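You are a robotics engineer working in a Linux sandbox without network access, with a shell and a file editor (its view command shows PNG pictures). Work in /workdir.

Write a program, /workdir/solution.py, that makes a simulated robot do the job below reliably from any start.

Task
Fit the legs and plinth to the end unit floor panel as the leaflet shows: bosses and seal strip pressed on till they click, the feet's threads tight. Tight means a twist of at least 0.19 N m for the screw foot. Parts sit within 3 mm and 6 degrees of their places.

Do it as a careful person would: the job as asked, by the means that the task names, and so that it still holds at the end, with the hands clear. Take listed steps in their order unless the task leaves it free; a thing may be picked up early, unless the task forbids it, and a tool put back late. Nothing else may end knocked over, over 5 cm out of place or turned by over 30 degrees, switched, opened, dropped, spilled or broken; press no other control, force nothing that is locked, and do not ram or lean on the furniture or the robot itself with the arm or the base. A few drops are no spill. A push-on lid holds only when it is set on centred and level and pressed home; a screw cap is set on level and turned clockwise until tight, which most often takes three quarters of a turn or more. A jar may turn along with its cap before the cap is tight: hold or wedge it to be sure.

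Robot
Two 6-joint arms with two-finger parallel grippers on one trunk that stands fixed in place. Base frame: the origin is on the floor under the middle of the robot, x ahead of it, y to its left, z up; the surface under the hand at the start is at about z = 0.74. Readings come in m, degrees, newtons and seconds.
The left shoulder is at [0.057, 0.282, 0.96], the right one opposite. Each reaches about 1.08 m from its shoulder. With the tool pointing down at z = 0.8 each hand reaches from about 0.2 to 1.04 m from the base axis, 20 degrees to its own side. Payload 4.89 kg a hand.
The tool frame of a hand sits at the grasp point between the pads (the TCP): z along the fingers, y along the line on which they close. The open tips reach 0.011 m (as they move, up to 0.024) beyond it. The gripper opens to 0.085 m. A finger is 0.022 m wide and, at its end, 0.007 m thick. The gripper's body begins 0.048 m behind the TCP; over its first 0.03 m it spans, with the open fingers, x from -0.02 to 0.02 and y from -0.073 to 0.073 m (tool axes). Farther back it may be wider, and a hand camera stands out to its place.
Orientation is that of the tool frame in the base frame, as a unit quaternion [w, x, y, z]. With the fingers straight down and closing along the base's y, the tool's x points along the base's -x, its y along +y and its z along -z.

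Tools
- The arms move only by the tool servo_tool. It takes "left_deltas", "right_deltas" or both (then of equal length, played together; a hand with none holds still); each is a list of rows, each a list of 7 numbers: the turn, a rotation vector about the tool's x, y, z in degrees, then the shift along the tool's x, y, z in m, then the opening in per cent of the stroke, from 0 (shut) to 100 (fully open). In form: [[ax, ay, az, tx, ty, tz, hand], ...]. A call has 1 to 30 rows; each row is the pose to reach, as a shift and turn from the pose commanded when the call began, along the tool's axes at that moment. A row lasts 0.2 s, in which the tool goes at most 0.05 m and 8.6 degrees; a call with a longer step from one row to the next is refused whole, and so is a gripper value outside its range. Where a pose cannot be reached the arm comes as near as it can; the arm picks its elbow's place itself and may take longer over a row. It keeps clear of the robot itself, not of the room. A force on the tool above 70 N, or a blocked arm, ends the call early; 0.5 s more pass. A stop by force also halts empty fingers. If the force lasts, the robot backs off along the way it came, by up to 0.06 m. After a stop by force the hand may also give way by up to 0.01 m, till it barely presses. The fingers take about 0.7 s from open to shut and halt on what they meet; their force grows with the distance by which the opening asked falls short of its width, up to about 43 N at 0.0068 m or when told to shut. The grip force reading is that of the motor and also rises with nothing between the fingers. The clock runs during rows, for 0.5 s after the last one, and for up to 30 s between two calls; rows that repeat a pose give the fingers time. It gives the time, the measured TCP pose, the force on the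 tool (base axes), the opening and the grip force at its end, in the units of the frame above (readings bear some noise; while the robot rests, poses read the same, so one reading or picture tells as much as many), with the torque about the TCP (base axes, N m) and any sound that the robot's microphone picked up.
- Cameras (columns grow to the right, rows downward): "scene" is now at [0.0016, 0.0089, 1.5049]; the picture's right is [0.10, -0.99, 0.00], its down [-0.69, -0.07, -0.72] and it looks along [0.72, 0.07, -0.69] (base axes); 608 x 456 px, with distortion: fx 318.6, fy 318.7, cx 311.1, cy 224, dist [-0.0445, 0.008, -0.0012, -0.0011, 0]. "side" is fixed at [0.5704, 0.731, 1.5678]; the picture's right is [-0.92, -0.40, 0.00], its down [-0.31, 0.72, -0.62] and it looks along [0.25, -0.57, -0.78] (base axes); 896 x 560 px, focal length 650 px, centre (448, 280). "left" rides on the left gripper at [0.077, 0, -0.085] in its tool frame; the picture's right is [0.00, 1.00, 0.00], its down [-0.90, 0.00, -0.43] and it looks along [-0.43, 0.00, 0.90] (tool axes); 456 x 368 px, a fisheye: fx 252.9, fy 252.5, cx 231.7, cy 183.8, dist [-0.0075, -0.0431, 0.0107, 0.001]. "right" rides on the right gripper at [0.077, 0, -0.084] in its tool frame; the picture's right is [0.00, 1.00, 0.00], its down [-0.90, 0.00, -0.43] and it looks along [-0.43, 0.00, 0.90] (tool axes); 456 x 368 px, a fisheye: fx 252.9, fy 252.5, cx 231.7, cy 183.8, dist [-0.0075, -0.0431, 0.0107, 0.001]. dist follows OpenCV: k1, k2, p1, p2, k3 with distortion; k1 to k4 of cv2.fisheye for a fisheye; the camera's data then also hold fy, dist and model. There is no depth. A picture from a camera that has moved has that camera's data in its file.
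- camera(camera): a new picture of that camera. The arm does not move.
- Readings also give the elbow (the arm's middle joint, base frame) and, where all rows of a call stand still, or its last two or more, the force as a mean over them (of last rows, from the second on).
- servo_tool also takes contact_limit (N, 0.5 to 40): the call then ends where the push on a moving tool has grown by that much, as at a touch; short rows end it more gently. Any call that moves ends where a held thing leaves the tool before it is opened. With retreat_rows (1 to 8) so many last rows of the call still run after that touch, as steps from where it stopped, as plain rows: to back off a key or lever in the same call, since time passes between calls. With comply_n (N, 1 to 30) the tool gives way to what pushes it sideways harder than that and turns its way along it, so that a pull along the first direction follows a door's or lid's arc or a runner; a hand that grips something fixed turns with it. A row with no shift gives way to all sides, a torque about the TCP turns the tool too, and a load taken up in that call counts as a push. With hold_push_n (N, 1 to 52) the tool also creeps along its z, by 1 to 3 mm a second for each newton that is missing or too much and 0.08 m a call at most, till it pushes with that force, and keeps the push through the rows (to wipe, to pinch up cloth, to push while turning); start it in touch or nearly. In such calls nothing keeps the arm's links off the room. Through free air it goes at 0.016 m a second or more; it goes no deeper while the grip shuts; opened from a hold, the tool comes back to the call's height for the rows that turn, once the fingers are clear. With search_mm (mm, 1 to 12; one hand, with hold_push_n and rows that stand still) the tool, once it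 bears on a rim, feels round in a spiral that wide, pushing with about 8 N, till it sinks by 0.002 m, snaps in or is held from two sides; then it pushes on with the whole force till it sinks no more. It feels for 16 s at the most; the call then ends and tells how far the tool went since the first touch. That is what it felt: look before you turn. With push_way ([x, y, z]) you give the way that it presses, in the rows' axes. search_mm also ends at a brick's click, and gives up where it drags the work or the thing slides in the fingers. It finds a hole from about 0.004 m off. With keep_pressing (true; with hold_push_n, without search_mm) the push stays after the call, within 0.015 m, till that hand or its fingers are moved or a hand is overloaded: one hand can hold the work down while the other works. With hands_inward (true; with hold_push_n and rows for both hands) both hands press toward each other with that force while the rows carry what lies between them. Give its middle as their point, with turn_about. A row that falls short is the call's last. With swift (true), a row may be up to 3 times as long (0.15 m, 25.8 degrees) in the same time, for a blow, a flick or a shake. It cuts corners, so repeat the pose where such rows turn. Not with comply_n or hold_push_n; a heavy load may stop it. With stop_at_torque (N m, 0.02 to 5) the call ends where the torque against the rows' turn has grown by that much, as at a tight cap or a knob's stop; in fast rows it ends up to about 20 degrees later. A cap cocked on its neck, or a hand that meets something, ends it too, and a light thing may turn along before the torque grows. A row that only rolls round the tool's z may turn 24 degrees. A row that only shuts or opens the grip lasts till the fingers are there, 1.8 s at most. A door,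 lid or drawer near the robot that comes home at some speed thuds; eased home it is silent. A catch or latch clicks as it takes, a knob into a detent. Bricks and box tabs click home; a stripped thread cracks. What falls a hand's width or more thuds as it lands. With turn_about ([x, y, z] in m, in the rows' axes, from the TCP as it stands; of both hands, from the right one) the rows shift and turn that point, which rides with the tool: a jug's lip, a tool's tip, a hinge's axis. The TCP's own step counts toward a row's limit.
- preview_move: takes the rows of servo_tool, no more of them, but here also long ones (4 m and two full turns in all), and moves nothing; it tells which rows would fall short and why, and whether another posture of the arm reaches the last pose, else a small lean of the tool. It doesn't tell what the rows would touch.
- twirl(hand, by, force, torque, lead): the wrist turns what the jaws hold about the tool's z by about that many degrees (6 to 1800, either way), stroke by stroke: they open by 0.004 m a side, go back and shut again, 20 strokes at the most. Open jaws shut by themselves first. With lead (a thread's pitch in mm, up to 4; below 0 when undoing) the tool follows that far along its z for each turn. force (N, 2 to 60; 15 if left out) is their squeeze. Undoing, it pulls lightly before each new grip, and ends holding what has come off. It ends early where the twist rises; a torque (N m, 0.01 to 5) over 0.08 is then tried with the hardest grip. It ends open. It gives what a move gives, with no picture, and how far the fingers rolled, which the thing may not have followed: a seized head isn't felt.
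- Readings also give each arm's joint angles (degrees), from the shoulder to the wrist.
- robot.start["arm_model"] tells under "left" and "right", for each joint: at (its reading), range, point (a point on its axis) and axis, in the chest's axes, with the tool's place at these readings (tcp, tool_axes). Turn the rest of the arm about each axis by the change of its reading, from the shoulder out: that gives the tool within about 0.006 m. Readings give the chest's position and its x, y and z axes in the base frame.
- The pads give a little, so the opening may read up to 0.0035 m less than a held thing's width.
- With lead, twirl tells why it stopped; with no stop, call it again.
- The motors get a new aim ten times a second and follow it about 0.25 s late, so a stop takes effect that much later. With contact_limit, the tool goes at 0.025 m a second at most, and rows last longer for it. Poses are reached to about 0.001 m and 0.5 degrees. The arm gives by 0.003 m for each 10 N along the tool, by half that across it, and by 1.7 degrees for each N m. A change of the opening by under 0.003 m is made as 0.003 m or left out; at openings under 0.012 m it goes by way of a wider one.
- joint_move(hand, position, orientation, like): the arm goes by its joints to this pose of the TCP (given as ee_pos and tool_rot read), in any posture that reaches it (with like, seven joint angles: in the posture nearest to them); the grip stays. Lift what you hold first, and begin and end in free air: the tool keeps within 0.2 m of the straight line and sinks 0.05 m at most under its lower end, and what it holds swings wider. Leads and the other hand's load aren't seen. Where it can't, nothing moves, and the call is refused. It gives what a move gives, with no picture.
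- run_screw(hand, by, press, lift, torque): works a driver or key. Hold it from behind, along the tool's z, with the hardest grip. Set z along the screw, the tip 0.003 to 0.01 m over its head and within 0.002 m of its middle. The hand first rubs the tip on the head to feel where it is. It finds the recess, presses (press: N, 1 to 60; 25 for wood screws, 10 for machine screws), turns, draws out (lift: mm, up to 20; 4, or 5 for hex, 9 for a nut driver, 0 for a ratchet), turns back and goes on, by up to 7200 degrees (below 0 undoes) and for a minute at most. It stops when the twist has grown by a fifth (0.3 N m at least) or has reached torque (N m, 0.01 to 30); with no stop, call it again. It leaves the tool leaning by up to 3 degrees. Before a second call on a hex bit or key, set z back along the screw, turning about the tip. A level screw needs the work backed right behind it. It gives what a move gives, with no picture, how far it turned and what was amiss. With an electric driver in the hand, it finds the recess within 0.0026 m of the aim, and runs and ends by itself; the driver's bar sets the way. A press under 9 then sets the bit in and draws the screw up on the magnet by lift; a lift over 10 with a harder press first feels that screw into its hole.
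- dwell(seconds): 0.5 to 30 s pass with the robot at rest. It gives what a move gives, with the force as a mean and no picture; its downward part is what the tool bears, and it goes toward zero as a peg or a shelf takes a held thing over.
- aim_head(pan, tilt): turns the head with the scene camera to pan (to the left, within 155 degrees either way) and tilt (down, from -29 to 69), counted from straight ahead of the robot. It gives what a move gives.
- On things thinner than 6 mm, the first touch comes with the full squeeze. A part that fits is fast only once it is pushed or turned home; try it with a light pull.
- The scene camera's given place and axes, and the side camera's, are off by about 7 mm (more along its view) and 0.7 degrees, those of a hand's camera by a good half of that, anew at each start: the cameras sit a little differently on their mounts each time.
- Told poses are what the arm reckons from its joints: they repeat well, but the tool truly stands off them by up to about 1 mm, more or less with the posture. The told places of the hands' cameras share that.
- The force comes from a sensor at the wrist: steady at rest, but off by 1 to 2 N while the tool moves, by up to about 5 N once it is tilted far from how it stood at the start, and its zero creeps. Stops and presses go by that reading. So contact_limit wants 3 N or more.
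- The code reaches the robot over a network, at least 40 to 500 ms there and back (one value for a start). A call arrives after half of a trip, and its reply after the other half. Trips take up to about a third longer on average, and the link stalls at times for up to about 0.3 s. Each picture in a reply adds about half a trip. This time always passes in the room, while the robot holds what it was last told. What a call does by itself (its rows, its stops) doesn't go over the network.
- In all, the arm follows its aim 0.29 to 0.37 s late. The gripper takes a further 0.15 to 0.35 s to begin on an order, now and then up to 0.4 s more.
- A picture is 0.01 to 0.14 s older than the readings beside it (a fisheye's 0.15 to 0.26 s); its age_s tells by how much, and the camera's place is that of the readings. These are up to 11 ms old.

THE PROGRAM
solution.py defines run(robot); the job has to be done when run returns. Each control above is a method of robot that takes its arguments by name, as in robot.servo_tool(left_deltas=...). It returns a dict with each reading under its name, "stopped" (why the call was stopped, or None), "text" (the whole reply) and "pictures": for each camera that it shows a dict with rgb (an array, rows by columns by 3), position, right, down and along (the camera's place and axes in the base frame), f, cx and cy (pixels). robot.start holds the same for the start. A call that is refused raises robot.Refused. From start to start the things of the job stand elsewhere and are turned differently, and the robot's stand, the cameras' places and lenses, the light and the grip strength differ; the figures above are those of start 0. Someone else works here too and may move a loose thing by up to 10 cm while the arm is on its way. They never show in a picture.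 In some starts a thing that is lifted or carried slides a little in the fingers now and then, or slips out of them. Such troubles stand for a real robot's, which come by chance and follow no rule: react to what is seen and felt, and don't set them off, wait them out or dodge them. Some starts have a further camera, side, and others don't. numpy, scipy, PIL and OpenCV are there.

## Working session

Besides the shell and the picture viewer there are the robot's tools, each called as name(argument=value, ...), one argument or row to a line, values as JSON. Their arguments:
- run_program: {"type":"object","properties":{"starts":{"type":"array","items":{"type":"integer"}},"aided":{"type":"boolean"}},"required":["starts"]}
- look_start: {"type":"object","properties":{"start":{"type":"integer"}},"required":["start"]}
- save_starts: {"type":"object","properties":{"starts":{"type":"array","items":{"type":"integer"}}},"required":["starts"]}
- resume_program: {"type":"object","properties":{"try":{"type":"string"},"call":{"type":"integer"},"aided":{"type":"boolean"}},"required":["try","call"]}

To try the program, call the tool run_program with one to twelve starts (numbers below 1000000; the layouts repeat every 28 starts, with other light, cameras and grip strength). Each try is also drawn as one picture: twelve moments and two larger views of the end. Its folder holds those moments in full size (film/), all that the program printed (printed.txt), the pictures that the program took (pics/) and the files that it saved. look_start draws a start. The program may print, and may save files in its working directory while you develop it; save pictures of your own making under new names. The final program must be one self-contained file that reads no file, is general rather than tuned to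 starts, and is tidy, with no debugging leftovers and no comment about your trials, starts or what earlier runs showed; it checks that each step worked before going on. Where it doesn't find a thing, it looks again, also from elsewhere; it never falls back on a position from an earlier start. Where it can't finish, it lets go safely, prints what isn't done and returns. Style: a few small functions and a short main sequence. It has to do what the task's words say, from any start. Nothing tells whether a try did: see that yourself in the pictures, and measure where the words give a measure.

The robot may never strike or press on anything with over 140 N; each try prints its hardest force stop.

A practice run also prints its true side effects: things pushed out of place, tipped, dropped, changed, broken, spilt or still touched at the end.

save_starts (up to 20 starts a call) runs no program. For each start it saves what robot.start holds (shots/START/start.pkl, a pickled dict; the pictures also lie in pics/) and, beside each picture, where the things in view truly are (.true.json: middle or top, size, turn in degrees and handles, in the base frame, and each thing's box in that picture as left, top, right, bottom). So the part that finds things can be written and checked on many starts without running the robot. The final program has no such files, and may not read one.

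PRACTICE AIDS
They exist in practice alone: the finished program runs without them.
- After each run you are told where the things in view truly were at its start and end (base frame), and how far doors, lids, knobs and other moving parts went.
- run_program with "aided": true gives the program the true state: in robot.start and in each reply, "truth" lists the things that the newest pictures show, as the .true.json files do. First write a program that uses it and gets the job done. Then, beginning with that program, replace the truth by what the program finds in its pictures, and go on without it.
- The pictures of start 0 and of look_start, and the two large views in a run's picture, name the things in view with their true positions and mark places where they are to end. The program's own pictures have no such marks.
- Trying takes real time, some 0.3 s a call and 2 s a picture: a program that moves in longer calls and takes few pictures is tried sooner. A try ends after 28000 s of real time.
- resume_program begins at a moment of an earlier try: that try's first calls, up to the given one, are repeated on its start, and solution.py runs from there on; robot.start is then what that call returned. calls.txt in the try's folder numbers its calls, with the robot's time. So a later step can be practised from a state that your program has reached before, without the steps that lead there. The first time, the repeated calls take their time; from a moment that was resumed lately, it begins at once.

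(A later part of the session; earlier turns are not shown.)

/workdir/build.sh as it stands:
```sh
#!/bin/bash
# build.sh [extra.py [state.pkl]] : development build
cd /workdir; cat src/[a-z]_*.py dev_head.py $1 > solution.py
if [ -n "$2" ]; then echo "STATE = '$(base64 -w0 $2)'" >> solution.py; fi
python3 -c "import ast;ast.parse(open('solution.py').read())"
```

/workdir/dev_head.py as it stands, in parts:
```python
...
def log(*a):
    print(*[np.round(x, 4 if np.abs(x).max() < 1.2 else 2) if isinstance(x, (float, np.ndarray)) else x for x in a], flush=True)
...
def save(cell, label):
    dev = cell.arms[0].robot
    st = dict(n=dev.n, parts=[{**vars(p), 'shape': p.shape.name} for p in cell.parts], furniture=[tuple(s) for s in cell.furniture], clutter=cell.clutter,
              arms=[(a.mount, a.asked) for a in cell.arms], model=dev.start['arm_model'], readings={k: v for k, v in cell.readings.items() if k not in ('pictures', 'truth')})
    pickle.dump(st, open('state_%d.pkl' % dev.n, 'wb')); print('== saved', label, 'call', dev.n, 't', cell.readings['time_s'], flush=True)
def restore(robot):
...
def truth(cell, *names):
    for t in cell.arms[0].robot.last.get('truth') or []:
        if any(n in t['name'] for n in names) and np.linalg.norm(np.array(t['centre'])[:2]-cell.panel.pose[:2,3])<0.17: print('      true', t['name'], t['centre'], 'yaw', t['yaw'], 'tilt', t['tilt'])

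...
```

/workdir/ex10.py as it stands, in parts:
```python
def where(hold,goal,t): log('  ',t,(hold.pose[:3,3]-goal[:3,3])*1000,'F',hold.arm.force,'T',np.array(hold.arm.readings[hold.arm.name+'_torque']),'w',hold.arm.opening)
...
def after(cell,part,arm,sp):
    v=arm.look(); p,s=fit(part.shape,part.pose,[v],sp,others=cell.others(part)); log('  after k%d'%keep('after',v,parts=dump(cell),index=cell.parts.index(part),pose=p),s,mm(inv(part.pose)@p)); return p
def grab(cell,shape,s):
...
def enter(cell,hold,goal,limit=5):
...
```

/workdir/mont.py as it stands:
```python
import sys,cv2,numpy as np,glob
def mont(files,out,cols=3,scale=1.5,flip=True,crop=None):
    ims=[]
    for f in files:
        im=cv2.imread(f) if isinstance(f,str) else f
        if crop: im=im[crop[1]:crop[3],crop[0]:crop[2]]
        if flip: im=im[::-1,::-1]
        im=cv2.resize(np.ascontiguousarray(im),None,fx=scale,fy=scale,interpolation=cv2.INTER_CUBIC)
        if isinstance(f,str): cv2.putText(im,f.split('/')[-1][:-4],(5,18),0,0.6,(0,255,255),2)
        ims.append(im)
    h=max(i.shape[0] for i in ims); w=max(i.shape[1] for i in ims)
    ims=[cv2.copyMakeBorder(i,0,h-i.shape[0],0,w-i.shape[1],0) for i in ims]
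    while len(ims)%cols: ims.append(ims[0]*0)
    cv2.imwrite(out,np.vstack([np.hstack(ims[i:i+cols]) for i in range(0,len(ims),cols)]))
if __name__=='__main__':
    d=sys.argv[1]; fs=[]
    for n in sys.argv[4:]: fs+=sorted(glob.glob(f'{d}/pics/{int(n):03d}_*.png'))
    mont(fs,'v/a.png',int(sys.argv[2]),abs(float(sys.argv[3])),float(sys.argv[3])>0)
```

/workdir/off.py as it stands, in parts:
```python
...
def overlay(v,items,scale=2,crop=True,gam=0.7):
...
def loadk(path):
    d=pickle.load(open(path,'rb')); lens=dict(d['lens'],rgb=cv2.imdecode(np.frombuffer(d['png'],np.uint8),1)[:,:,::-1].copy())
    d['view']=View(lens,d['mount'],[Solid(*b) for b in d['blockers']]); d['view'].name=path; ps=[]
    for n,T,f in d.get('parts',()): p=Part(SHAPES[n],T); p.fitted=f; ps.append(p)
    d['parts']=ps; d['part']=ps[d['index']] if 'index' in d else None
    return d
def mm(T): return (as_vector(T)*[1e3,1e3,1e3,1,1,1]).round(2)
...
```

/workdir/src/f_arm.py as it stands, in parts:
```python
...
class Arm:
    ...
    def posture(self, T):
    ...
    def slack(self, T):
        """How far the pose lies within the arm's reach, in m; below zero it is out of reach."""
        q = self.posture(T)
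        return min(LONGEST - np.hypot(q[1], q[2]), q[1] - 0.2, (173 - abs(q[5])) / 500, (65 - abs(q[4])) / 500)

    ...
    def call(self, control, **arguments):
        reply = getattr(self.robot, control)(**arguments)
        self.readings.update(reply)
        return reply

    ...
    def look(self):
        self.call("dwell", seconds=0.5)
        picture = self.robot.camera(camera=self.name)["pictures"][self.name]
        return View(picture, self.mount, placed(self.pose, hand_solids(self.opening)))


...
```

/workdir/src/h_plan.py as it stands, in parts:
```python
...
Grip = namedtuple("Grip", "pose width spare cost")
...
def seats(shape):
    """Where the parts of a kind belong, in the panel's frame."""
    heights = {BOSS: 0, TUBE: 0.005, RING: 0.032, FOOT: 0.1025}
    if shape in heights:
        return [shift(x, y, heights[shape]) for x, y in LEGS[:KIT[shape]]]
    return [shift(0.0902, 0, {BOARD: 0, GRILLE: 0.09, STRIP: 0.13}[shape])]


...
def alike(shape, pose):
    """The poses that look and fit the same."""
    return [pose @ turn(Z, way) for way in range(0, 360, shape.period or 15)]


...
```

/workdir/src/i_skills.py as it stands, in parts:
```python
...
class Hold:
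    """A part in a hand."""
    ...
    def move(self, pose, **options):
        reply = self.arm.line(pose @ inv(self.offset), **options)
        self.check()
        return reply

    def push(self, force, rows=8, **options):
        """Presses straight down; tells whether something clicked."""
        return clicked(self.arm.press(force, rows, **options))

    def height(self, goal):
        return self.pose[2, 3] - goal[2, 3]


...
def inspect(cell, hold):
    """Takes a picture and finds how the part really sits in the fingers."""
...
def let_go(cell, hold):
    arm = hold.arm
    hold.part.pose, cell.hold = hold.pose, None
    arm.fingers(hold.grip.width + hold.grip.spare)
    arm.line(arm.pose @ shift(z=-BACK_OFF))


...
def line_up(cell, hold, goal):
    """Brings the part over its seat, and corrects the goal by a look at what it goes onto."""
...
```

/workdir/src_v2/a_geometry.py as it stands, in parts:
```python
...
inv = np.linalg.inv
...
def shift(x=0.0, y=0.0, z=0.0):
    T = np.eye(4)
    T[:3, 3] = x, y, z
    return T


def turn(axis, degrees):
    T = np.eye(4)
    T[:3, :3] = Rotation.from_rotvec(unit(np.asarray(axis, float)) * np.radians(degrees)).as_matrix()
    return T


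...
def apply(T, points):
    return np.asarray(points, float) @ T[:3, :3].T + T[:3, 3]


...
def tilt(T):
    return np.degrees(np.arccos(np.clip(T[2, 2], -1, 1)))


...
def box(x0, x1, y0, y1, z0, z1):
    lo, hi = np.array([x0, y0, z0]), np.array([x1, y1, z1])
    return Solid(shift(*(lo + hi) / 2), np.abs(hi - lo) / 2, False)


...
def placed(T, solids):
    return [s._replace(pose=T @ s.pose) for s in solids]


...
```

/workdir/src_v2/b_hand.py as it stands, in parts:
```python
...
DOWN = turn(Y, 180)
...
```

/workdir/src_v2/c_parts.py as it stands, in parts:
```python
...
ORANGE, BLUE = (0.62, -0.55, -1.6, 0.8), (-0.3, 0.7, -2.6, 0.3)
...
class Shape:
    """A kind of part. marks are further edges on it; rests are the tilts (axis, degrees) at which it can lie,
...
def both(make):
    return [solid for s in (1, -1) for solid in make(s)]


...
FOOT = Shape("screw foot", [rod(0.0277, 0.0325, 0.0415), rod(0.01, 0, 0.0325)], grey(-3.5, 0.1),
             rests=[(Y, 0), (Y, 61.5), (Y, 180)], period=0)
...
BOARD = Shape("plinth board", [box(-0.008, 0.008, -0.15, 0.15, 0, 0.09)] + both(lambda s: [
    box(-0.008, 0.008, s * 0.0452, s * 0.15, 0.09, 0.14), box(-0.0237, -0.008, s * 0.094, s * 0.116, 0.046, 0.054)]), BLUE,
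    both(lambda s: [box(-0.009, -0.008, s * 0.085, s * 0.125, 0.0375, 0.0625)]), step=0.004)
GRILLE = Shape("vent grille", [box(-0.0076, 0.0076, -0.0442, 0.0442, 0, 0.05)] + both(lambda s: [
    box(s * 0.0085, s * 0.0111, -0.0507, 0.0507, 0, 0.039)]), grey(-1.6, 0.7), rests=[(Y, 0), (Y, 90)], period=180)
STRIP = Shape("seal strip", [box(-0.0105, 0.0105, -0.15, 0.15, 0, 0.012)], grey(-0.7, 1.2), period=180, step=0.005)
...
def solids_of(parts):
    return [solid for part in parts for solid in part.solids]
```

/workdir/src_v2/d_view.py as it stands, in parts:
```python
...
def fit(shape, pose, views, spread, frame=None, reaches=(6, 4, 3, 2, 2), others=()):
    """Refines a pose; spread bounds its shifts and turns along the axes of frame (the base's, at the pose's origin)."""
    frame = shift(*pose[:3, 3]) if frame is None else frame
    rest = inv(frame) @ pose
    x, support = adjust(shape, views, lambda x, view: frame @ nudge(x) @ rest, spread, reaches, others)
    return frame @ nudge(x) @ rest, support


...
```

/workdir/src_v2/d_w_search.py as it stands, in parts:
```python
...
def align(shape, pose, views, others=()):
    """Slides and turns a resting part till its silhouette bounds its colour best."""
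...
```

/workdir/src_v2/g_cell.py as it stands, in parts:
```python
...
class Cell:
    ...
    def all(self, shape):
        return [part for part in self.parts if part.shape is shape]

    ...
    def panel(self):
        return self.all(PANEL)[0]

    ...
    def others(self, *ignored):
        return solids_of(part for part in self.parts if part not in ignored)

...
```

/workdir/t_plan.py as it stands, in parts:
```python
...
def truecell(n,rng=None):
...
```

View /workdir/v/a.png

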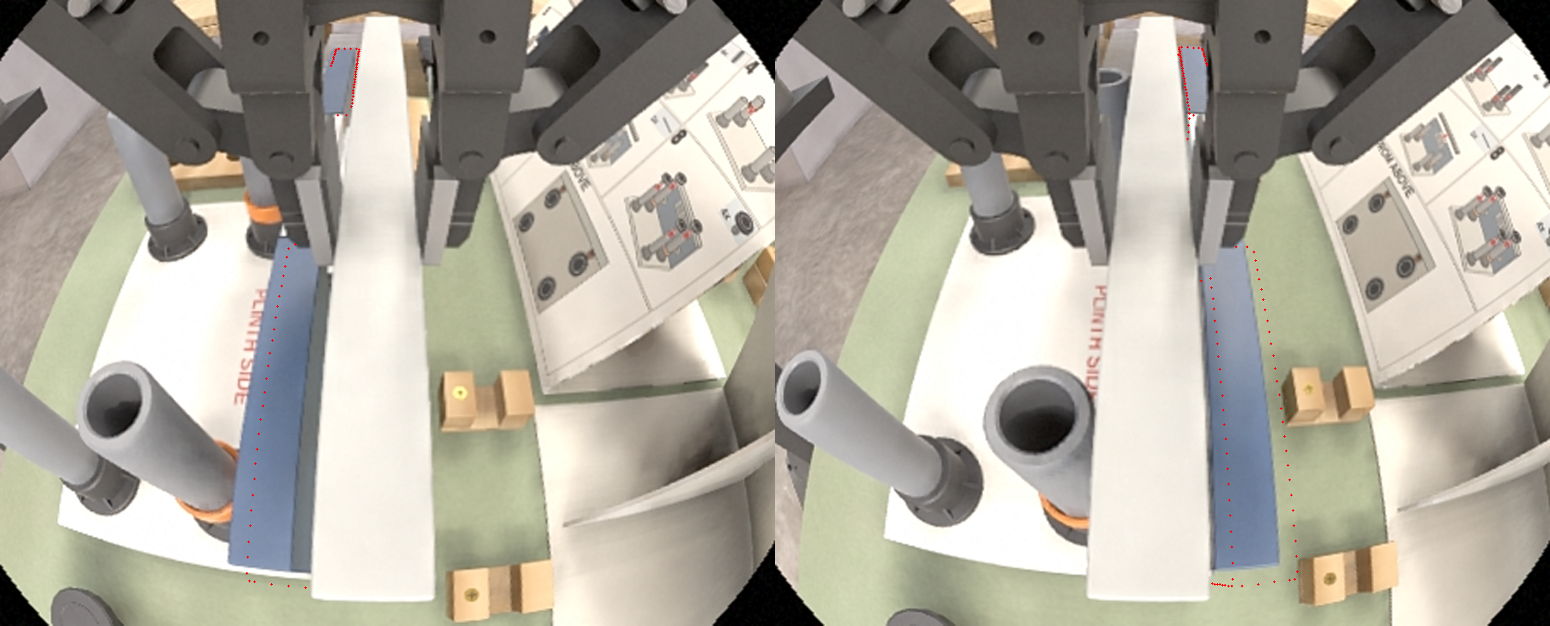

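```bash
cd /workdir; python3 - <<'E'
from off import *
ims=[]; V=[]
for k in (2,3):
    D=loadk('runs/017_start2/k%03d_held.pkl'%k); v=D['view']; B=[p for p in D['parts'] if p.shape is BOARD][0]
    v.blockers+=placed(D['pose'],STRIP.solids); V.append(v)
oth=solids_of(p for p in D['parts'] if p is not B and p is not D['part'] and p.shape is not GRILLE)
P=D['parts'][0].pose
for start in (P@seats(BOARD)[0], P@seats(BOARD)[0]@shift(.003,-.003),P@seats(BOARD)[0]@shift(-.003,.003)@turn(Z,1)):
  for vs in (V,V[:1],V[1:]):
    a=align(BOARD,start,vs,oth); pose,score=fit(BOARD,a,vs,[0.003,0.003,0.0003,0.05,0.05,1],others=oth)
    p2,s2=fit(BOARD,start,vs,[0.003,0.003,0.0003,0.05,0.05,1],reaches=(16,12,8,6,4,3,2,2),others=oth)
    print(len(vs),mm(a),round(score,2),mm(pose),round(s2,2),mm(p2))
pose,score=fit(BOARD,align(BOARD,start,V,oth),V,[0.003,0.003,0.0003,0.05,0.05,1],others=oth)
mont([overlay(v,[(BOARD,pose)],2,False) for v in V],'v/a.png',2,0.85,True)
E
```

```text
2 [889.79 -45.45 757.71  -0.01  -0.08  -0.64] 0.67 [889.03 -44.91 757.45  -0.    -0.08  -0.28] 0.66 [887.94 -45.01 757.65  -0.02  -0.08   0.05]
1 [897.79 -45.52 757.71  -0.01  -0.08  -9.81] 0.45 [898.24 -45.82 757.7   -0.02  -0.08  -9.17] 0.37 [891.88 -46.42 757.68  -0.01  -0.08   0.7 ]
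1 [899.79 -43.92 757.71  -0.    -0.08   2.42] 0.38 [899.57 -44.18 757.72  -0.01  -0.08   1.7 ] 0.7 [887.48 -44.69 757.7   -0.01  -0.08   0.29]
2 [889.3  -44.44 757.72  -0.01  -0.08  -0.45] 0.67 [889.01 -44.9  757.46  -0.    -0.08  -0.28] 0.63 [888.22 -46.45 757.45  -0.01  -0.08   0.19]
1 [891.3  -44.44 757.72  -0.01  -0.08  -1.02] 0.54 [891.19 -44.87 757.72  -0.01  -0.08  -1.34] 0.52 [891.11 -46.52 757.7   -0.01  -0.08  -1.29]
1 [886.3  -44.43 757.72  -0.01  -0.08   0.7 ] 0.67 [887.42 -44.69 757.7   -0.01  -0.08   0.34] 0.53 [888.03 -49.91 757.77  -0.    -0.08   0.01]
2 [890.29 -45.46 757.71  -0.01  -0.08  -0.78] 0.7 [889.13 -44.94 757.58  -0.01  -0.08  -0.18] 0.66 [887.81 -45.01 757.63  -0.02  -0.08   0.15]
1 [890.29 -45.46 757.71  -0.01  -0.08  -0.78] 0.57 [890.37 -44.88 757.69  -0.01  -0.08  -0.93] 0.6 [890.86 -44.97 757.7   -0.01  -0.08   1.28]
1 [873.28 -46.85 757.71   0.    -0.08  13.35] 0.39 [872.64 -46.79 757.71   0.    -0.08  12.8 ] 0.69 [887.48 -44.73 757.7   -0.01  -0.08   0.28]
```

View /workdir/v/a.png

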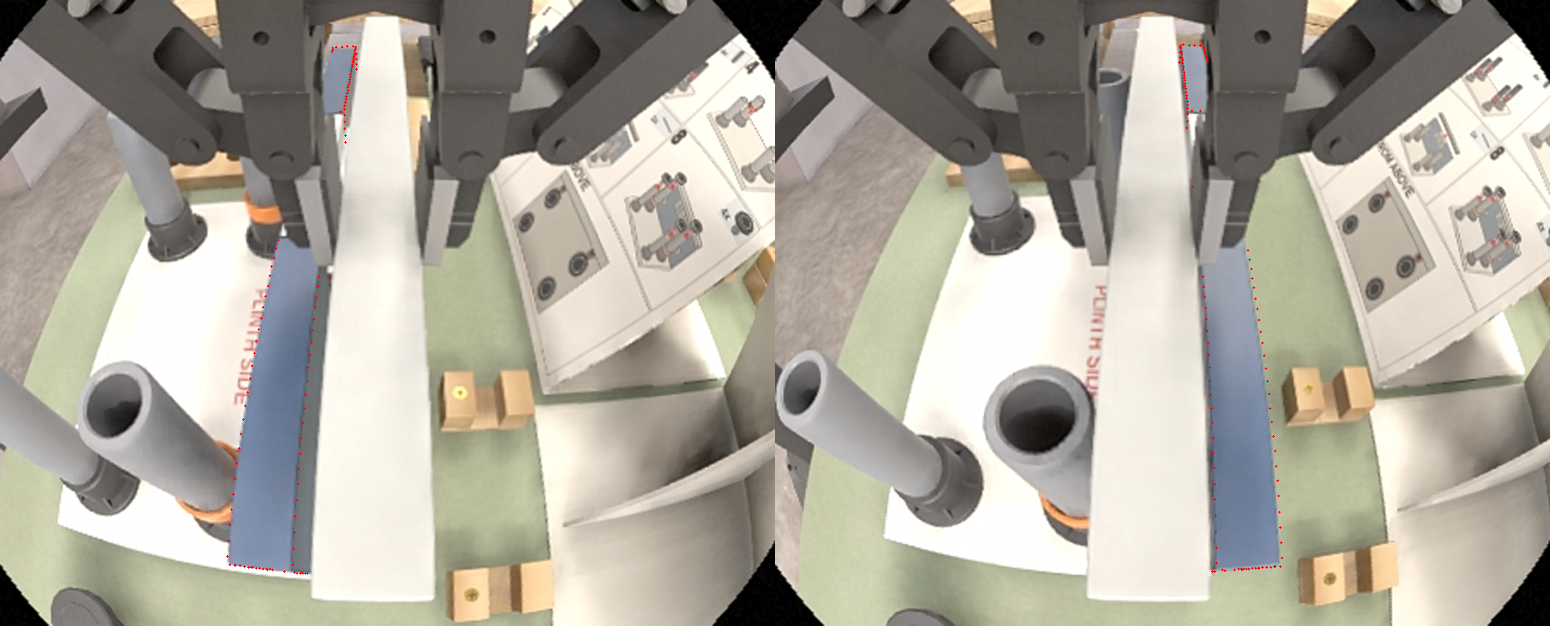

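```bash
cd /workdir; cat > /tmp/e.py <<'E'
import sys; sys.path.insert(0,'/workdir')
from off import *
V=[]
for k in (2,3):
    D=loadk('runs/017_start2/k%03d_held.pkl'%k); v=D['view']; B=[p for p in D['parts'] if p.shape is BOARD][0]
    v.blockers+=placed(D['pose'],STRIP.solids); V.append(v)
    print('strip in tool',mm(inv(D['tool'])@D['pose']), 'cam',mm(v.pose), 'mount',mm(v.mount))
    v.blockers=v.blockers[:-1]; p,s=fit(STRIP,D['pose'],[v],[.004,.004,.004,1,5,1],D['tool'],(4,3,2,2)); print('   free',mm(inv(D['tool'])@p),s); v.blockers+=placed(D['pose'],STRIP.solids)
oth=solids_of(p for p in D['parts'] if p is not B and p is not D['part'] and p.shape is not GRILLE)
P=D['parts'][0].pose
TOP=Shape('top',BOARD.solids,BLUE,step=0.002); TOP.drawn=both(lambda s:[box(-.008,.008,s*.0452,s*.15,.14,.14)])
for start in (P@seats(BOARD)[0], P@seats(BOARD)[0]@shift(.003,-.003),P@seats(BOARD)[0]@shift(-.003,.003)@turn(Z,1)):
    a=align(BOARD,start,V,oth)
    for sh in (BOARD,TOP):
        pose,score=fit(sh,a,V,[0.003,0.003,0.003,0.5,0.05,1],others=oth,reaches=(6,5,4,3,3,2,2))
        print(round(score,2),mm(pose),apply(pose,[[0,-.15,.14],[0,.15,.14]]).ravel()*1000)
E
python3 /tmp/e.py
```

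```text
strip in tool [ -56.38    1.01   37.34  121.81 -121.31   -8.74] cam [ 915.47 -194.36  999.98   -0.88  171.11   54.48] mount [-0.8   2.62  9.64  0.19  0.28 -0.33]
   free [ -56.54    1.     36.52  121.68 -121.22   -8.98] 0.8837129648084091
strip in tool [ -56.52    0.98   37.34  121.79 -121.35   -8.82] cam [ 863.95 -194.23 1001.51   -1.27  170.76   53.33] mount [-0.8   2.62  9.64  0.19  0.28 -0.33]
   free [ -56.7     0.98   36.54  121.66 -121.19   -9.13] 0.8998448594202241
0.75 [888.96 -45.03 756.45  -0.04  -0.08  -0.26] [ 888.0889 -194.9318  896.5529  889.4467  105.065   896.3428]
0.72 [888.98 -44.83 756.52   0.02  -0.08  -0.27] [ 888.0845 -194.8712  896.4772  889.5114  105.1254  896.5676]
0.74 [888.94 -44.99 756.5   -0.02  -0.08  -0.25] [ 888.0952 -194.944   896.5454  889.4036  105.0531  896.447 ]
0.72 [888.99 -44.83 756.52   0.02  -0.08  -0.27] [ 888.0842 -194.8694  896.474   889.5228  105.1272  896.5587]
0.74 [888.98 -45.04 756.46  -0.04  -0.08  -0.27] [ 888.0841 -194.9345  896.5681  889.5041  105.062   896.3505]
0.73 [888.99 -44.84 756.52   0.01  -0.08  -0.28] [ 888.0803 -194.8723  896.4842  889.526   105.1242  896.5624]
```

```bash
cd /workdir; python3 - <<'E'
s=open('/workdir/ex9.py').read().split('def run')[0]
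s+='''
def err(hold,aim,t): log('   ',t,mm(shift(*-aim[:3,3])@hold.pose@inv(aim)@shift(*aim[:3,3])),'F',hold.arm.force,'T',np.array(hold.arm.readings[hold.arm.name+'_torque']))
def rehold(cell,part):
    arm=[a for a in cell.arms if a.name==part.arm][0]
    hold=cell.hold=Hold(arm,part,Grip(inv(part.offset),arm.opening,0.018,0),arm.pose@part.offset); return hold
def sight_board(cell,hold,goal):
    V=[]; P=cell.panel.pose
    for side in (1,-1):
        hold.move(shift(*side*P[:3,0]*0.026+0.022*Z)@goal)
        view=inspect(cell,hold); view.blockers+=placed(hold.pose,STRIP.solids); V.append(view)
    oth=cell.others(cell.board,hold.part,*cell.all(GRILLE))
    pose,score=fit(BOARD,align(BOARD,P@seats(BOARD)[0],V,oth),V,[0.003,0.003,0.003,0.3,0.05,1],others=oth,reaches=(6,5,4,3,3,2,2))
    log('board %.2f'%score,mm(inv(P)@pose)); return pose
def run(robot):
    cell,resumed=restore(robot); P=cell.panel.pose; part=cell.all(STRIP)[0]
    hold=rehold(cell,part); arm=hold.arm
    hold.move(shift(z=0.008)@hold.pose)
    B=sight_board(cell,hold,part.goal); goal=max(alike(STRIP,B@shift(z=0.13)),key=lambda T:T[:3,0]@hold.pose[:3,0]); u=P[:3,0]
    hold.move(shift(z=0.02)@goal)
    for x in (0,1,-1,2,-2):
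        aim=shift(*u*x*0.001)@goal
        hold.move(shift(z=0.016)@aim); hold.move(shift(z=0.003)@aim,contact_limit=4); err(hold,goal,'flat %d'%x)
        hold.move(shift(z=0.015-hold.height(goal))@hold.pose)
    B=sight_board(cell,hold,goal); goal=max(alike(STRIP,B@shift(z=0.13)),key=lambda T:T[:3,0]@hold.pose[:3,0])
    end=shift(y=-0.15*np.sign(goal[:3,1]@(arm.pose[:3,0]*-1))); log('low end',apply(goal@end,[0,0,0]))
    tip=lambda a: end@turn(X,a*-np.sign(end[1,3]))@inv(end)
    hold.move(shift(z=0.02)@goal@tip(3))
    for x in (0,1,-1,2,-2):
        aim=shift(*u*x*0.001)@goal
        hold.move(shift(z=0.016)@aim@tip(3)); hold.move(shift(z=0.004)@aim@tip(3),contact_limit=4); err(hold,goal@tip(3),'tilted %d'%x)
        hold.move(shift(z=0.015-hold.height(goal@tip(3)))@hold.pose)
    part.goal=goal; part.offset=hold.offset; save(cell,'strip')
'''
open('/workdir/ex10.py','w').write(s)
E
./build.sh ex10.py runs/017_start2/state_365.pkl
```

```text
(no output)
```

resume_program(
  try="017_start2",
  call=365,
  aided=true,
)

```text
start 2: the program ran to its end; ended at 797 s after 45 calls; force stops 0; side effects: unit seal is still touched; picture: runs/019_start2/film.png
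truly, at the start (base frame, m): end unit floor panel middle [0.8, -0.05, 0.749], turned -90.0 degrees; leg tube middle [0.756, 0.322, 0.805], turned 170.0 degrees; leg tube middle [0.887, 0.33, 0.805], turned -22.0 degrees; leg tube middle [0.631, 0.221, 0.805], turned 46.0 degrees; leg tube middle [0.745, 0.13, 0.805], turned -175.0 degrees; plinth peg ring middle [0.655, -0.253, 0.755], turned 61.0 degrees; plinth peg ring middle [0.719, -0.435, 0.755], turned 92.0 degrees; notched plinth board middle [0.975, -0.15, 0.816], turned -90.0 degrees; plinth vent grille middle [0.969, 0.069, 0.765], turned -110.0 degrees; leg boss middle [0.854, 0.267, 0.768], turned -90.0 degrees; screw foot middle [0.965, -0.407, 0.761], turned 86.0 degrees; leg boss middle [0.854, 0.183, 0.768], turned -90.0 degrees; screw foot middle [0.814, -0.454, 0.761], turned -128.0 degrees; leg boss middle [0.936, 0.267, 0.768], turned -90.0 degrees; screw foot middle [0.906, -0.313, 0.761], turned -90.0 degrees; leg boss middle [0.936, 0.183, 0.768], turned -90.0 degrees
truly, at the end (base frame, m): end unit floor panel middle [0.8, -0.05, 0.749], turned -90.0 degrees; leg tube middle [0.834, 0.054, 0.828], turned 80.0 degrees; leg tube middle [0.739, 0.054, 0.828], turned -127.0 degrees; leg tube middle [0.833, -0.155, 0.828], turned 16.0 degrees; leg tube middle [0.738, -0.155, 0.828], turned 171.0 degrees; plinth peg ring middle [0.845, -0.155, 0.806], turned -90.0 degrees; plinth peg ring middle [0.846, 0.054, 0.806], turned -90.0 degrees; notched plinth board middle [0.881, -0.047, 0.828], turned -90.0 degrees; plinth vent grille middle [0.889, -0.046, 0.873], turned -90.0 degrees; leg boss middle [0.739, 0.055, 0.769], turned -150.0 degrees; screw foot middle [0.965, -0.407, 0.761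], turned 86.0 degrees; leg boss middle [0.834, 0.055, 0.769], turned -105.0 degrees; screw foot middle [0.814, -0.454, 0.761], turned -128.0 degrees; leg boss middle [0.738, -0.155, 0.769], turned -120.0 degrees; screw foot middle [0.906, -0.313, 0.761], turned -90.0 degrees; leg boss middle [0.833, -0.155, 0.769], turned -120.0 degrees
  k1 held 0.84 [ 0.354   0.0427 -0.0064 -0.0544 -0.154  -0.1031]
  k2 held 0.87 [ 0.0741 -0.187  -0.0161  0.1779 -0.1449 -0.0919]
board 0.68 [88.42  4.92 -1.12 -0.02 -0.   -0.36]
    #375 753s servo_tool {'contact_limit': 4}  
    flat 0 [-1.25  0.09  4.22  0.36  0.54  0.09] F [ 0.  -0.1  0.8] T [0.02 0.19 0.06]
    #378 757s servo_tool {'contact_limit': 4} stopped in row 1 (right hand): TOUCH 
    flat 1 [ 0.91  0.74 12.31  0.45 -0.16 -0.21] F [-0.4  0.3  1.3] T [-0.07  0.05 -0.03]
    #381 761s servo_tool {'contact_limit': 4} stopped in row 1 (right hand): TOUCH 
    flat -1 [-0.81  0.06 12.1  -0.12  0.36  0.31] F [ 0.2  0.3 -0.1] T [-0.02  0.02 -0.02]
    #384 765s servo_tool {'contact_limit': 4} stopped in row 1 (right hand): TOUCH 
    flat 2 [ 2.53 -0.12 12.46  0.12 -0.17 -0.13] F [-0.1  0.   0.4] T [0.03 0.04 0.04]
    #387 769s servo_tool {'contact_limit': 4} stopped in row 1 (right hand): TOUCH 
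    flat -2 [-2.07  0.32 11.35  0.21 -0.11  0.12] F [0.4 0.7 0.8] T [-0.06  0.03  0.07]
  k3 held 0.86 [-0.2011  0.0135 -0.0096 -0.0325 -0.0267  0.0293]
  k4 held 0.88 [-0.2167  0.0013 -0.0165 -0.025  -0.0396 -0.0988]
board 0.73 [88.48  5.23 -1.18 -0.02  0.   -0.37]
low end [ 0.8882 -0.1947  0.8866]
    #397 781s servo_tool {'contact_limit': 4}  
    tilted 0 [ 0.08  0.18  4.33  0.29  0.06 -0.23] F [-0.1 -0.1  0.1] T [-0.01  0.05  0.05]
    #400 785s servo_tool {'contact_limit': 4} stopped in row 1 (right hand): TOUCH 
    tilted 1 [ 0.86 -0.39 11.   -0.37  0.02  0.16] F [ 0.3 -0.4 -0.7] T [0.04 0.05 0.03]
    #403 788s servo_tool {'contact_limit': 4}  
    tilted -1 [-0.49  0.05  5.33  0.2  -0.01 -0.32] F [0.4 0.2 0. ] T [-0.05  0.01  0.03]
    #406 792s servo_tool {'contact_limit': 4} stopped in row 1 (right hand): TOUCH 
    tilted 2 [ 2.16 -0.29 10.4  -0.37  0.02  0.16] F [ 0.1  0.2 -0.4] T [-0.03  0.05  0.01]
    #409 796s servo_tool {'contact_limit': 4} stopped in row 1 (right hand): TOUCH 
    tilted -2 [-1.71 -0.62 10.85  0.04  0.01 -0.48] F [-0.2 -0.4  1.7] T [-0.3   0.    0.03]
== saved strip call 410 t 797.1
```

```bash
cd /workdir; grep -v "#" runs/019_start2/printed.txt | cut -c1-200
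```

```text
  k1 held 0.84 [ 0.354   0.0427 -0.0064 -0.0544 -0.154  -0.1031]
  k2 held 0.87 [ 0.0741 -0.187  -0.0161  0.1779 -0.1449 -0.0919]
board 0.68 [88.42  4.92 -1.12 -0.02 -0.   -0.36]
    flat 0 [-1.25  0.09  4.22  0.36  0.54  0.09] F [ 0.  -0.1  0.8] T [0.02 0.19 0.06]
    flat 1 [ 0.91  0.74 12.31  0.45 -0.16 -0.21] F [-0.4  0.3  1.3] T [-0.07  0.05 -0.03]
    flat -1 [-0.81  0.06 12.1  -0.12  0.36  0.31] F [ 0.2  0.3 -0.1] T [-0.02  0.02 -0.02]
    flat 2 [ 2.53 -0.12 12.46  0.12 -0.17 -0.13] F [-0.1  0.   0.4] T [0.03 0.04 0.04]
    flat -2 [-2.07  0.32 11.35  0.21 -0.11  0.12] F [0.4 0.7 0.8] T [-0.06  0.03  0.07]
  k3 held 0.86 [-0.2011  0.0135 -0.0096 -0.0325 -0.0267  0.0293]
  k4 held 0.88 [-0.2167  0.0013 -0.0165 -0.025  -0.0396 -0.0988]
board 0.73 [88.48  5.23 -1.18 -0.02  0.   -0.37]
low end [ 0.8882 -0.1947  0.8866]
    tilted 0 [ 0.08  0.18  4.33  0.29  0.06 -0.23] F [-0.1 -0.1  0.1] T [-0.01  0.05  0.05]
    tilted 1 [ 0.86 -0.39 11.   -0.37  0.02  0.16] F [ 0.3 -0.4 -0.7] T [0.04 0.05 0.03]
    tilted -1 [-0.49  0.05  5.33  0.2  -0.01 -0.32] F [0.4 0.2 0. ] T [-0.05  0.01  0.03]
    tilted 2 [ 2.16 -0.29 10.4  -0.37  0.02  0.16] F [ 0.1  0.2 -0.4] T [-0.03  0.05  0.01]
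    tilted -2 [-1.71 -0.62 10.85  0.04  0.01 -0.48] F [-0.2 -0.4  1.7] T [-0.3   0.    0.03]
== saved strip call 410 t 797.1
```

```bash
cd /workdir; python3 - <<'E'
s=open('/workdir/ex10.py').read().split('def run')[0]
s+='''
def run(robot):
    cell,resumed=restore(robot); P=cell.panel.pose; part=cell.all(STRIP)[0]
    hold=rehold(cell,part); arm=hold.arm; goal=part.goal; u=P[:3,0]
    for x in (-.3,-.8,0.3,-1.3,0,-.5):
        aim=shift(*u*x*0.001)@goal
        hold.move(shift(z=0.016)@aim); hold.move(shift(z=-0.003)@aim,contact_limit=4); err(hold,goal,'flat %.1f'%x)
        if hold.height(goal)<0.008: break
        hold.move(shift(z=0.015-hold.height(goal))@hold.pose)
    for f in (6,12,18,24,30):
        c=hold.push(f); err(hold,goal,'push %d'%f)
        if c: break
    if not c: return
    hold.push(1,3); err(hold,goal,'relaxed')
    hold.move(shift(*-0.004*P[:3,1])@hold.pose); err(hold,goal,'dragged'); arm.look(); truth(cell,'board','grille','ring')
    let_go(cell,hold); part.pose=P@seats(STRIP)[0]; part.fitted=True
    after(cell,part,arm,[.002,.002,.002,1,1,1]); truth(cell,'board','grille')
    save(cell,'strip')
    s=seats(FOOT)[2]; m,hold=grab(cell,FOOT,s); arm=hold.arm; log('lean',tilt(m.grip.pose)); goal=line_up(cell,hold,m.goal); where(hold,goal,'above')
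    enter(cell,hold,goal); hold.push(5); where(hold,goal,'push'); arm.look(); truth(cell,'foot','tube')
    m.part.goal=goal; m.part.offset=hold.offset; m.part.arm=arm.name; save(cell,'foot in')
'''
open('/workdir/ex12.py','w').write(s)
E
./build.sh ex12.py runs/019_start2/state_410.pkl
cat > t_v.py <<'E'
from t_plan import *
for n in range(28):
    cell=truecell(n); P=cell.panel.pose
    print(n,[[round(1000*a.slack(P@s@shift(z=0.07)@DOWN)) for a in cell.arms] for s in seats(FOOT)])
E
python3 t_v.py
```

```text
0 [[24, 35], [-8, -63], [11, -12], [-9, -132]]
1 [[84, -44], [-15, 54], [130, 31], [60, 130]]
2 [[37, -15], [-69, 73], [119, 63], [3, 130]]
3 [[95, -78], [7, 28], [130, -5], [84, 111]]
4 [[99, -131], [33, -10], [130, -63], [114, 68]]
5 [[65, -39], [-25, 67], [130, 34], [51, 130]]
6 [[86, -68], [2, 44], [130, 3], [81, 125]]
7 [[18, 33], [-14, -100], [12, -44], [-14, -168]]
8 [[89, -153], [37, -21], [130, -88], [121, 53]]
9 [[60, -89], [-2, 38], [130, -24], [81, 114]]
10 [[72, -134], [12, -9], [130, -67], [95, 68]]
11 [[61, -86], [-11, 33], [130, -17], [70, 111]]
12 [[89, -151], [33, -23], [130, -86], [118, 53]]
13 [[91, -107], [22, 15], [130, -39], [104, 93]]
14 [[37, -15], [-69, 73], [119, 63], [3, 130]]
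15 [[32, -41], [-53, 67], [119, 31], [26, 130]]
16 [[76, -85], [-8, 24], [130, -13], [71, 106]]
17 [[64, -48], [-36, 46], [130, 29], [38, 130]]
18 [[69, -62], [-15, 48], [130, 9], [64, 129]]
19 [[101, -135], [39, -9], [130, -68], [121, 67]]
20 [[61, -59], [-32, 42], [130, 15], [45, 126]]
21 [[78, -117], [1, -6], [130, -46], [81, 75]]
22 [[28, 26], [0, -63], [-54, -28], [-2, -136]]
23 [[79, -67], [-6, 44], [130, 5], [72, 125]]
24 [[47, -68], [-39, 38], [130, 4], [40, 120]]
25 [[85, -71], [-19, 18], [130, 7], [54, 105]]
26 [[73, -70], [-15, 36], [130, 3], [63, 119]]
27 [[83, -78], [-1, 32], [130, -6], [77, 113]]
```

resume_program(
  try="019_start2",
  call=410,
  aided=true,
)

```text
start 2: the program ran to its end; ended at 848 s after 29 calls; force stops 0; side effects: unit foot is still touched; picture: runs/020_start2/film.png
truly, at the start (base frame, m): end unit floor panel middle [0.8, -0.05, 0.749], turned -90.0 degrees; leg tube middle [0.756, 0.322, 0.805], turned 170.0 degrees; leg tube middle [0.887, 0.33, 0.805], turned -22.0 degrees; leg tube middle [0.631, 0.221, 0.805], turned 46.0 degrees; leg tube middle [0.745, 0.13, 0.805], turned -175.0 degrees; plinth peg ring middle [0.655, -0.253, 0.755], turned 61.0 degrees; plinth peg ring middle [0.719, -0.435, 0.755], turned 92.0 degrees; notched plinth board middle [0.975, -0.15, 0.816], turned -90.0 degrees; plinth vent grille middle [0.969, 0.069, 0.765], turned -110.0 degrees; leg boss middle [0.854, 0.267, 0.768], turned -90.0 degrees; screw foot middle [0.965, -0.407, 0.761], turned 86.0 degrees; leg boss middle [0.854, 0.183, 0.768], turned -90.0 degrees; screw foot middle [0.814, -0.454, 0.761], turned -128.0 degrees; leg boss middle [0.936, 0.267, 0.768], turned -90.0 degrees; screw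 foot middle [0.906, -0.313, 0.761], turned -90.0 degrees; leg boss middle [0.936, 0.183, 0.768], turned -90.0 degrees
truly, at the end (base frame, m): end unit floor panel middle [0.8, -0.05, 0.749], turned -90.0 degrees; leg tube middle [0.834, 0.054, 0.828], turned 80.0 degrees; leg tube middle [0.739, 0.055, 0.828], turned -127.0 degrees; leg tube middle [0.833, -0.155, 0.828], turned 16.0 degrees; leg tube middle [0.738, -0.155, 0.828], turned 171.0 degrees; plinth peg ring middle [0.845, -0.155, 0.806], turned -90.0 degrees; plinth peg ring middle [0.846, 0.054, 0.806], turned -90.0 degrees; notched plinth board middle [0.881, -0.05, 0.828], turned -90.0 degrees; plinth vent grille middle [0.89, -0.05, 0.873], turned -90.0 degrees; leg boss middle [0.739, 0.055, 0.769], turned -150.0 degrees; screw foot middle [0.965, -0.407, 0.761], turned 86.0 degrees; leg boss middle [0.834, 0.055, 0.769], turned -105.0 degrees; screw foot middle [0.814, -0.454, 0.761], turned -128.0 degrees; leg boss middle [0.739, -0.155, 0.769], turned -120.0 degrees; screw foot middle [0.906, -0.313, 0.761], turned -90.0 degrees; leg boss middle [0.834, -0.155, 0.769], turned -120.0 degrees
    #412 800s servo_tool {'contact_limit': 4} stopped in row 2 (right hand): TOUCH 
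    flat -0.3 [-0.55  0.19  5.02 -0.05  0.1   0.22] F [ 0.2  0.7 -0.5] T [-0.08  0.1   0.02]
    #413 803s servo_tool {'hold_push_n': 6, 'push_way': [0.16, 0.02, 0.99]}  
    push 6 [-0.71  0.16  4.04  0.51  0.51  0.1 ] F [-1.8  0.   5.9] T [0.2  0.37 0.02]
    #414 805s servo_tool {'hold_push_n': 12, 'push_way': [0.17, 0.02, 0.99]}  
    push 12 [-0.51  0.16  3.84  0.51  0.51  0.1 ] F [-1.5  0.1 12. ] T [0.19 0.47 0.04]
    #415 808s servo_tool {'hold_push_n': 18, 'push_way': [0.17, 0.02, 0.99]}  heard: snap
    push 18 [-0.17  0.05  2.57  0.27  0.27  0.08] F [-2.7 -0.7 17.5] T [0.41 0.4  0.05]
    #416 809s servo_tool {'hold_push_n': 1, 'push_way': [0.17, 0.02, 0.99]}  
    relaxed [-0.17  0.05  2.67  0.27  0.27  0.08] F [ 0.  -0.1  2.7] T [ 0.13  0.13 -0.03]
    dragged [-0.58 -3.05  2.47  0.27  0.11  0.07] F [0.  2.8 2.7] T [ 0.02  0.01 -0.02]
      true plinth peg ring [0.845, -0.155, 0.806] yaw -90.0 tilt 0
      true plinth peg ring [0.846, 0.054, 0.806] yaw -90.0 tilt 0
      true notched plinth board [0.881, -0.05, 0.828] yaw -90.0 tilt 0
      true plinth vent grille [0.889, -0.05, 0.873] yaw -90.0 tilt 0
  after k1 0.9433 [-1.69 -0.08  2.57 -0.27 -0.09 -0.25]
      true notched plinth board [0.881, -0.05, 0.828] yaw -90.0 tilt 0
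      true plinth vent grille [0.889, -0.05, 0.873] yaw -90.0 tilt 0
== saved strip call 423 t 816.7
k2 reach screw foot right cost 0.0 score 0.70 moved [-0.0773  0.6258 -0.1058 -0.0004  0.0007  0.0066] at [ 0.7474 -0.2643  0.7395]
    #428 828s servo_tool {'contact_limit': 8}  
  width 0.0557 off [-0.6534 -0.1072 -0.8582] [-0.6 -0.1  2.7]
lean 180.0
  k3 held 0.66 [-0.12  0.34  0.01 -0.12  1.93  0.02]
  assembly 0.74 [ 0.99  1.3  -0.88  0.02 -0.01  0.02]
   above [ 0.87 -0.1  39.48] F [0.1 0.2 0.2] T [-0.02  0.03  0.01] w 0.0557
    #436 843s servo_tool {'contact_limit': 5} stopped in row 3 (right hand): TOUCH 
   probe 0 0 [-0.92  0.25 12.88] F [-0.6  0.   1.5] T [-0.01  0.22  0.01] w 0.0557
    #437 846s servo_tool {'hold_push_n': 5, 'push_way': [0.04, 0.01, 1.0]}  
   push [-0.71  0.12 12.79] F [-0.8 -0.2  4.2] T [-0.01  0.25  0.02] w 0.0557
      true leg tube [0.834, 0.054, 0.828] yaw 80.0 tilt 0
      true leg tube [0.739, 0.055, 0.828] yaw -127.0 tilt 0
      true leg tube [0.833, -0.155, 0.828] yaw 16.0 tilt 0
      true leg tube [0.738, -0.155, 0.828] yaw 171.0 tilt 0
== saved foot in call 439 t 847.1
```

```bash
cd /workdir; cut -c1-200 runs/020_start2/printed.txt | head -40
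```

```text
    #412 800s servo_tool {'contact_limit': 4} stopped in row 2 (right hand): TOUCH 
    flat -0.3 [-0.55  0.19  5.02 -0.05  0.1   0.22] F [ 0.2  0.7 -0.5] T [-0.08  0.1   0.02]
    #413 803s servo_tool {'hold_push_n': 6, 'push_way': [0.16, 0.02, 0.99]}  
    push 6 [-0.71  0.16  4.04  0.51  0.51  0.1 ] F [-1.8  0.   5.9] T [0.2  0.37 0.02]
    #414 805s servo_tool {'hold_push_n': 12, 'push_way': [0.17, 0.02, 0.99]}  
    push 12 [-0.51  0.16  3.84  0.51  0.51  0.1 ] F [-1.5  0.1 12. ] T [0.19 0.47 0.04]
    #415 808s servo_tool {'hold_push_n': 18, 'push_way': [0.17, 0.02, 0.99]}  heard: snap
    push 18 [-0.17  0.05  2.57  0.27  0.27  0.08] F [-2.7 -0.7 17.5] T [0.41 0.4  0.05]
    #416 809s servo_tool {'hold_push_n': 1, 'push_way': [0.17, 0.02, 0.99]}  
    relaxed [-0.17  0.05  2.67  0.27  0.27  0.08] F [ 0.  -0.1  2.7] T [ 0.13  0.13 -0.03]
    dragged [-0.58 -3.05  2.47  0.27  0.11  0.07] F [0.  2.8 2.7] T [ 0.02  0.01 -0.02]
      true plinth peg ring [0.845, -0.155, 0.806] yaw -90.0 tilt 0
      true plinth peg ring [0.846, 0.054, 0.806] yaw -90.0 tilt 0
      true notched plinth board [0.881, -0.05, 0.828] yaw -90.0 tilt 0
      true plinth vent grille [0.889, -0.05, 0.873] yaw -90.0 tilt 0
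  after k1 0.9433 [-1.69 -0.08  2.57 -0.27 -0.09 -0.25]
      true notched plinth board [0.881, -0.05, 0.828] yaw -90.0 tilt 0
      true plinth vent grille [0.889, -0.05, 0.873] yaw -90.0 tilt 0
== saved strip call 423 t 816.7
k2 reach screw foot right cost 0.0 score 0.70 moved [-0.0773  0.6258 -0.1058 -0.0004  0.0007  0.0066] at [ 0.7474 -0.2643  0.7395]
    #428 828s servo_tool {'contact_limit': 8}  
  width 0.0557 off [-0.6534 -0.1072 -0.8582] [-0.6 -0.1  2.7]
lean 180.0
  k3 held 0.66 [-0.12  0.34  0.01 -0.12  1.93  0.02]
  assembly 0.74 [ 0.99  1.3  -0.88  0.02 -0.01  0.02]
   above [ 0.87 -0.1  39.48] F [0.1 0.2 0.2] T [-0.02  0.03  0.01] w 0.0557
    #436 843s servo_tool {'contact_limit': 5} stopped in row 3 (right hand): TOUCH 
   probe 0 0 [-0.92  0.25 12.88] F [-0.6  0.   1.5] T [-0.01  0.22  0.01] w 0.0557
    #437 846s servo_tool {'hold_push_n': 5, 'push_way': [0.04, 0.01, 1.0]}  
   push [-0.71  0.12 12.79] F [-0.8 -0.2  4.2] T [-0.01  0.25  0.02] w 0.0557
      true leg tube [0.834, 0.054, 0.828] yaw 80.0 tilt 0
      true leg tube [0.739, 0.055, 0.828] yaw -127.0 tilt 0
      true leg tube [0.833, -0.155, 0.828] yaw 16.0 tilt 0
      true leg tube [0.738, -0.155, 0.828] yaw 171.0 tilt 0
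== saved foot in call 439 t 847.1
```

```bash
cd /workdir; python3 - <<'E'
s=open('/workdir/ex10.py').read().split('def run')[0]
s+='''
def run(robot):
    cell,resumed=restore(robot); P=cell.panel.pose; part=[p for p in cell.all(FOOT) if hasattr(p,'goal')][0]
    hold=rehold(cell,part); arm=hold.arm; goal=part.goal; u=P[:3,0]
    def feet():
        arm.look()
        for t in arm.robot.last.get('truth') or []:
            if np.linalg.norm(np.array(t['centre'])[:2]-goal[:2,3])<0.02: print('      true', t['name'], t['centre'], 'yaw', t['yaw'], 'tilt', t['tilt'])
    log('roll',arm.posture(arm.pose)[5])
    for k in range(8):
        r=arm.call('twirl',hand=arm.name,by=180,force=20,torque=0.25,lead=2.0); print(r['text'][-500:] if k==0 else ''); log('  z',1000*(arm.pose@hold.offset-goal)[:3,3],arm.force,np.array(r[arm.name+'_torque'])); feet()
        if r['stopped']: break
'''
open('/workdir/ex12.py','w').write(s)
E
./build.sh ex12.py runs/020_start2/state_439.pkl
```

```text
(no output)
```

resume_program(
  try="020_start2",
  call=439,
  aided=true,
)

```text
start 2: the program ran to its end; ended at 917 s after 12 calls; force stops 0; side effects: unit foot is still touched; picture: runs/021_start2/film.png
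truly, at the start (base frame, m): end unit floor panel middle [0.8, -0.05, 0.749], turned -90.0 degrees; leg tube middle [0.756, 0.322, 0.805], turned 170.0 degrees; leg tube middle [0.887, 0.33, 0.805], turned -22.0 degrees; leg tube middle [0.631, 0.221, 0.805], turned 46.0 degrees; leg tube middle [0.745, 0.13, 0.805], turned -175.0 degrees; plinth peg ring middle [0.655, -0.253, 0.755], turned 61.0 degrees; plinth peg ring middle [0.719, -0.435, 0.755], turned 92.0 degrees; notched plinth board middle [0.975, -0.15, 0.816], turned -90.0 degrees; plinth vent grille middle [0.969, 0.069, 0.765], turned -110.0 degrees; leg boss middle [0.854, 0.267, 0.768], turned -90.0 degrees; screw foot middle [0.965, -0.407, 0.761], turned 86.0 degrees; leg boss middle [0.854, 0.183, 0.768], turned -90.0 degrees; screw foot middle [0.814, -0.454, 0.761], turned -128.0 degrees; leg boss middle [0.936, 0.267, 0.768], turned -90.0 degrees; screw foot middle [0.906, -0.313, 0.761], turned -90.0 degrees; leg boss middle [0.936, 0.183, 0.768], turned -90.0 degrees
truly, at the end (base frame, m): end unit floor panel middle [0.8, -0.05, 0.749], turned -90.0 degrees; leg tube middle [0.834, 0.054, 0.828], turned 80.0 degrees; leg tube middle [0.733, 0.053, 0.83], turned -162.0 degrees; leg tube middle [0.833, -0.155, 0.828], turned 16.0 degrees; leg tube middle [0.738, -0.155, 0.828], turned 171.0 degrees; plinth peg ring middle [0.845, -0.155, 0.806], turned -90.0 degrees; plinth peg ring middle [0.846, 0.054, 0.806], turned -90.0 degrees; notched plinth board middle [0.881, -0.05, 0.828], turned -90.0 degrees; plinth vent grille middle [0.89, -0.05, 0.873], turned -90.0 degrees; leg boss middle [0.739, 0.055, 0.771], turned 177.0 degrees; screw foot middle [0.965, -0.407, 0.761], turned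 86.0 degrees; leg boss middle [0.834, 0.055, 0.769], turned -105.0 degrees; screw foot middle [0.814, -0.454, 0.761], turned -128.0 degrees; leg boss middle [0.739, -0.155, 0.769], turned -120.0 degrees; screw foot middle [0.906, -0.313, 0.761], turned -90.0 degrees; leg boss middle [0.834, -0.155, 0.769], turned -120.0 degrees
roll -4.84
    #440 866s twirl {'by': 180, 'force': 20, 'torque': 0.25, 'lead': 2.0}  fingers rolled: 180.0 / strokes: 3
381, 0.0554, 0.9203]
right_tool_rot: [0.024, -0.264, 0.964, -0.002]
right_contact_force: [0.0, 0.1, -0.5]
right_mean force: [-0.06, -0.15, -0.44]
right_torque: [-0.01, 0.0, 0.02]
right_gripper_width: 0.0679
right_gripper_force: 0.0
right_joint angles: [25.9, 49.3, 0.0, 52.4, 104.5, 90.7, -4.8]
right_elbow: [0.3469, -0.2732, 1.237]
chest position: [0.0001, -0.0002, 0.9599]
chest axes: [[1.0, 0.0, 0.0], [0.0, 1.0, 0.0], [0.0, 0.0, 1.0]]
head pan, tilt: [-1.1, 34.5]
fingers rolled: 180.0
strokes: 3
  z [-1.57 -0.68 12.18] [ 0.   0.1 -0.5] [-0.01  0.    0.02]
      true leg tube [0.739, 0.055, 0.828] yaw -176.0 tilt 0
      true leg boss [0.739, 0.055, 0.769] yaw -150.0 tilt 0
    #443 886s twirl {'by': 180, 'force': 20, 'torque': 0.25, 'lead': 2.0}  fingers rolled: 180.0 / strokes: 3

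  z [-5.39 -1.56 12.78] [-0.4 -0.1  0.2] [ 0.06 -0.01 -0.01]
      true leg tube [0.739, 0.055, 0.828] yaw 63.0 tilt 0
      true leg boss [0.739, 0.055, 0.769] yaw -150.0 tilt 0
    #446 906s twirl {'by': 180, 'force': 20, 'torque': 0.25, 'lead': 2.0}  fingers rolled: 180.0 / strokes: 3

  z [-7.51 -1.43 13.69] [-0.2  0.1 -0.4] [0.   0.01 0.01]
      true leg tube [0.739, 0.055, 0.828] yaw -50.0 tilt 0
      true leg boss [0.739, 0.055, 0.769] yaw -150.0 tilt 0
    #449 915s twirl {'by': 180, 'force': 20, 'torque': 0.25, 'lead': 2.0} it has come off its thread and is still held heard: pop / fingers rolled: 160.0 / strokes: 2

  z [-6.08  1.22 16.13] [-1.6  0.1  2.4] [0.04 0.27 0.  ]
      true leg tube [0.733, 0.053, 0.83] yaw -162.0 tilt 6
      true leg boss [0.739, 0.055, 0.771] yaw 177.0 tilt 3
```

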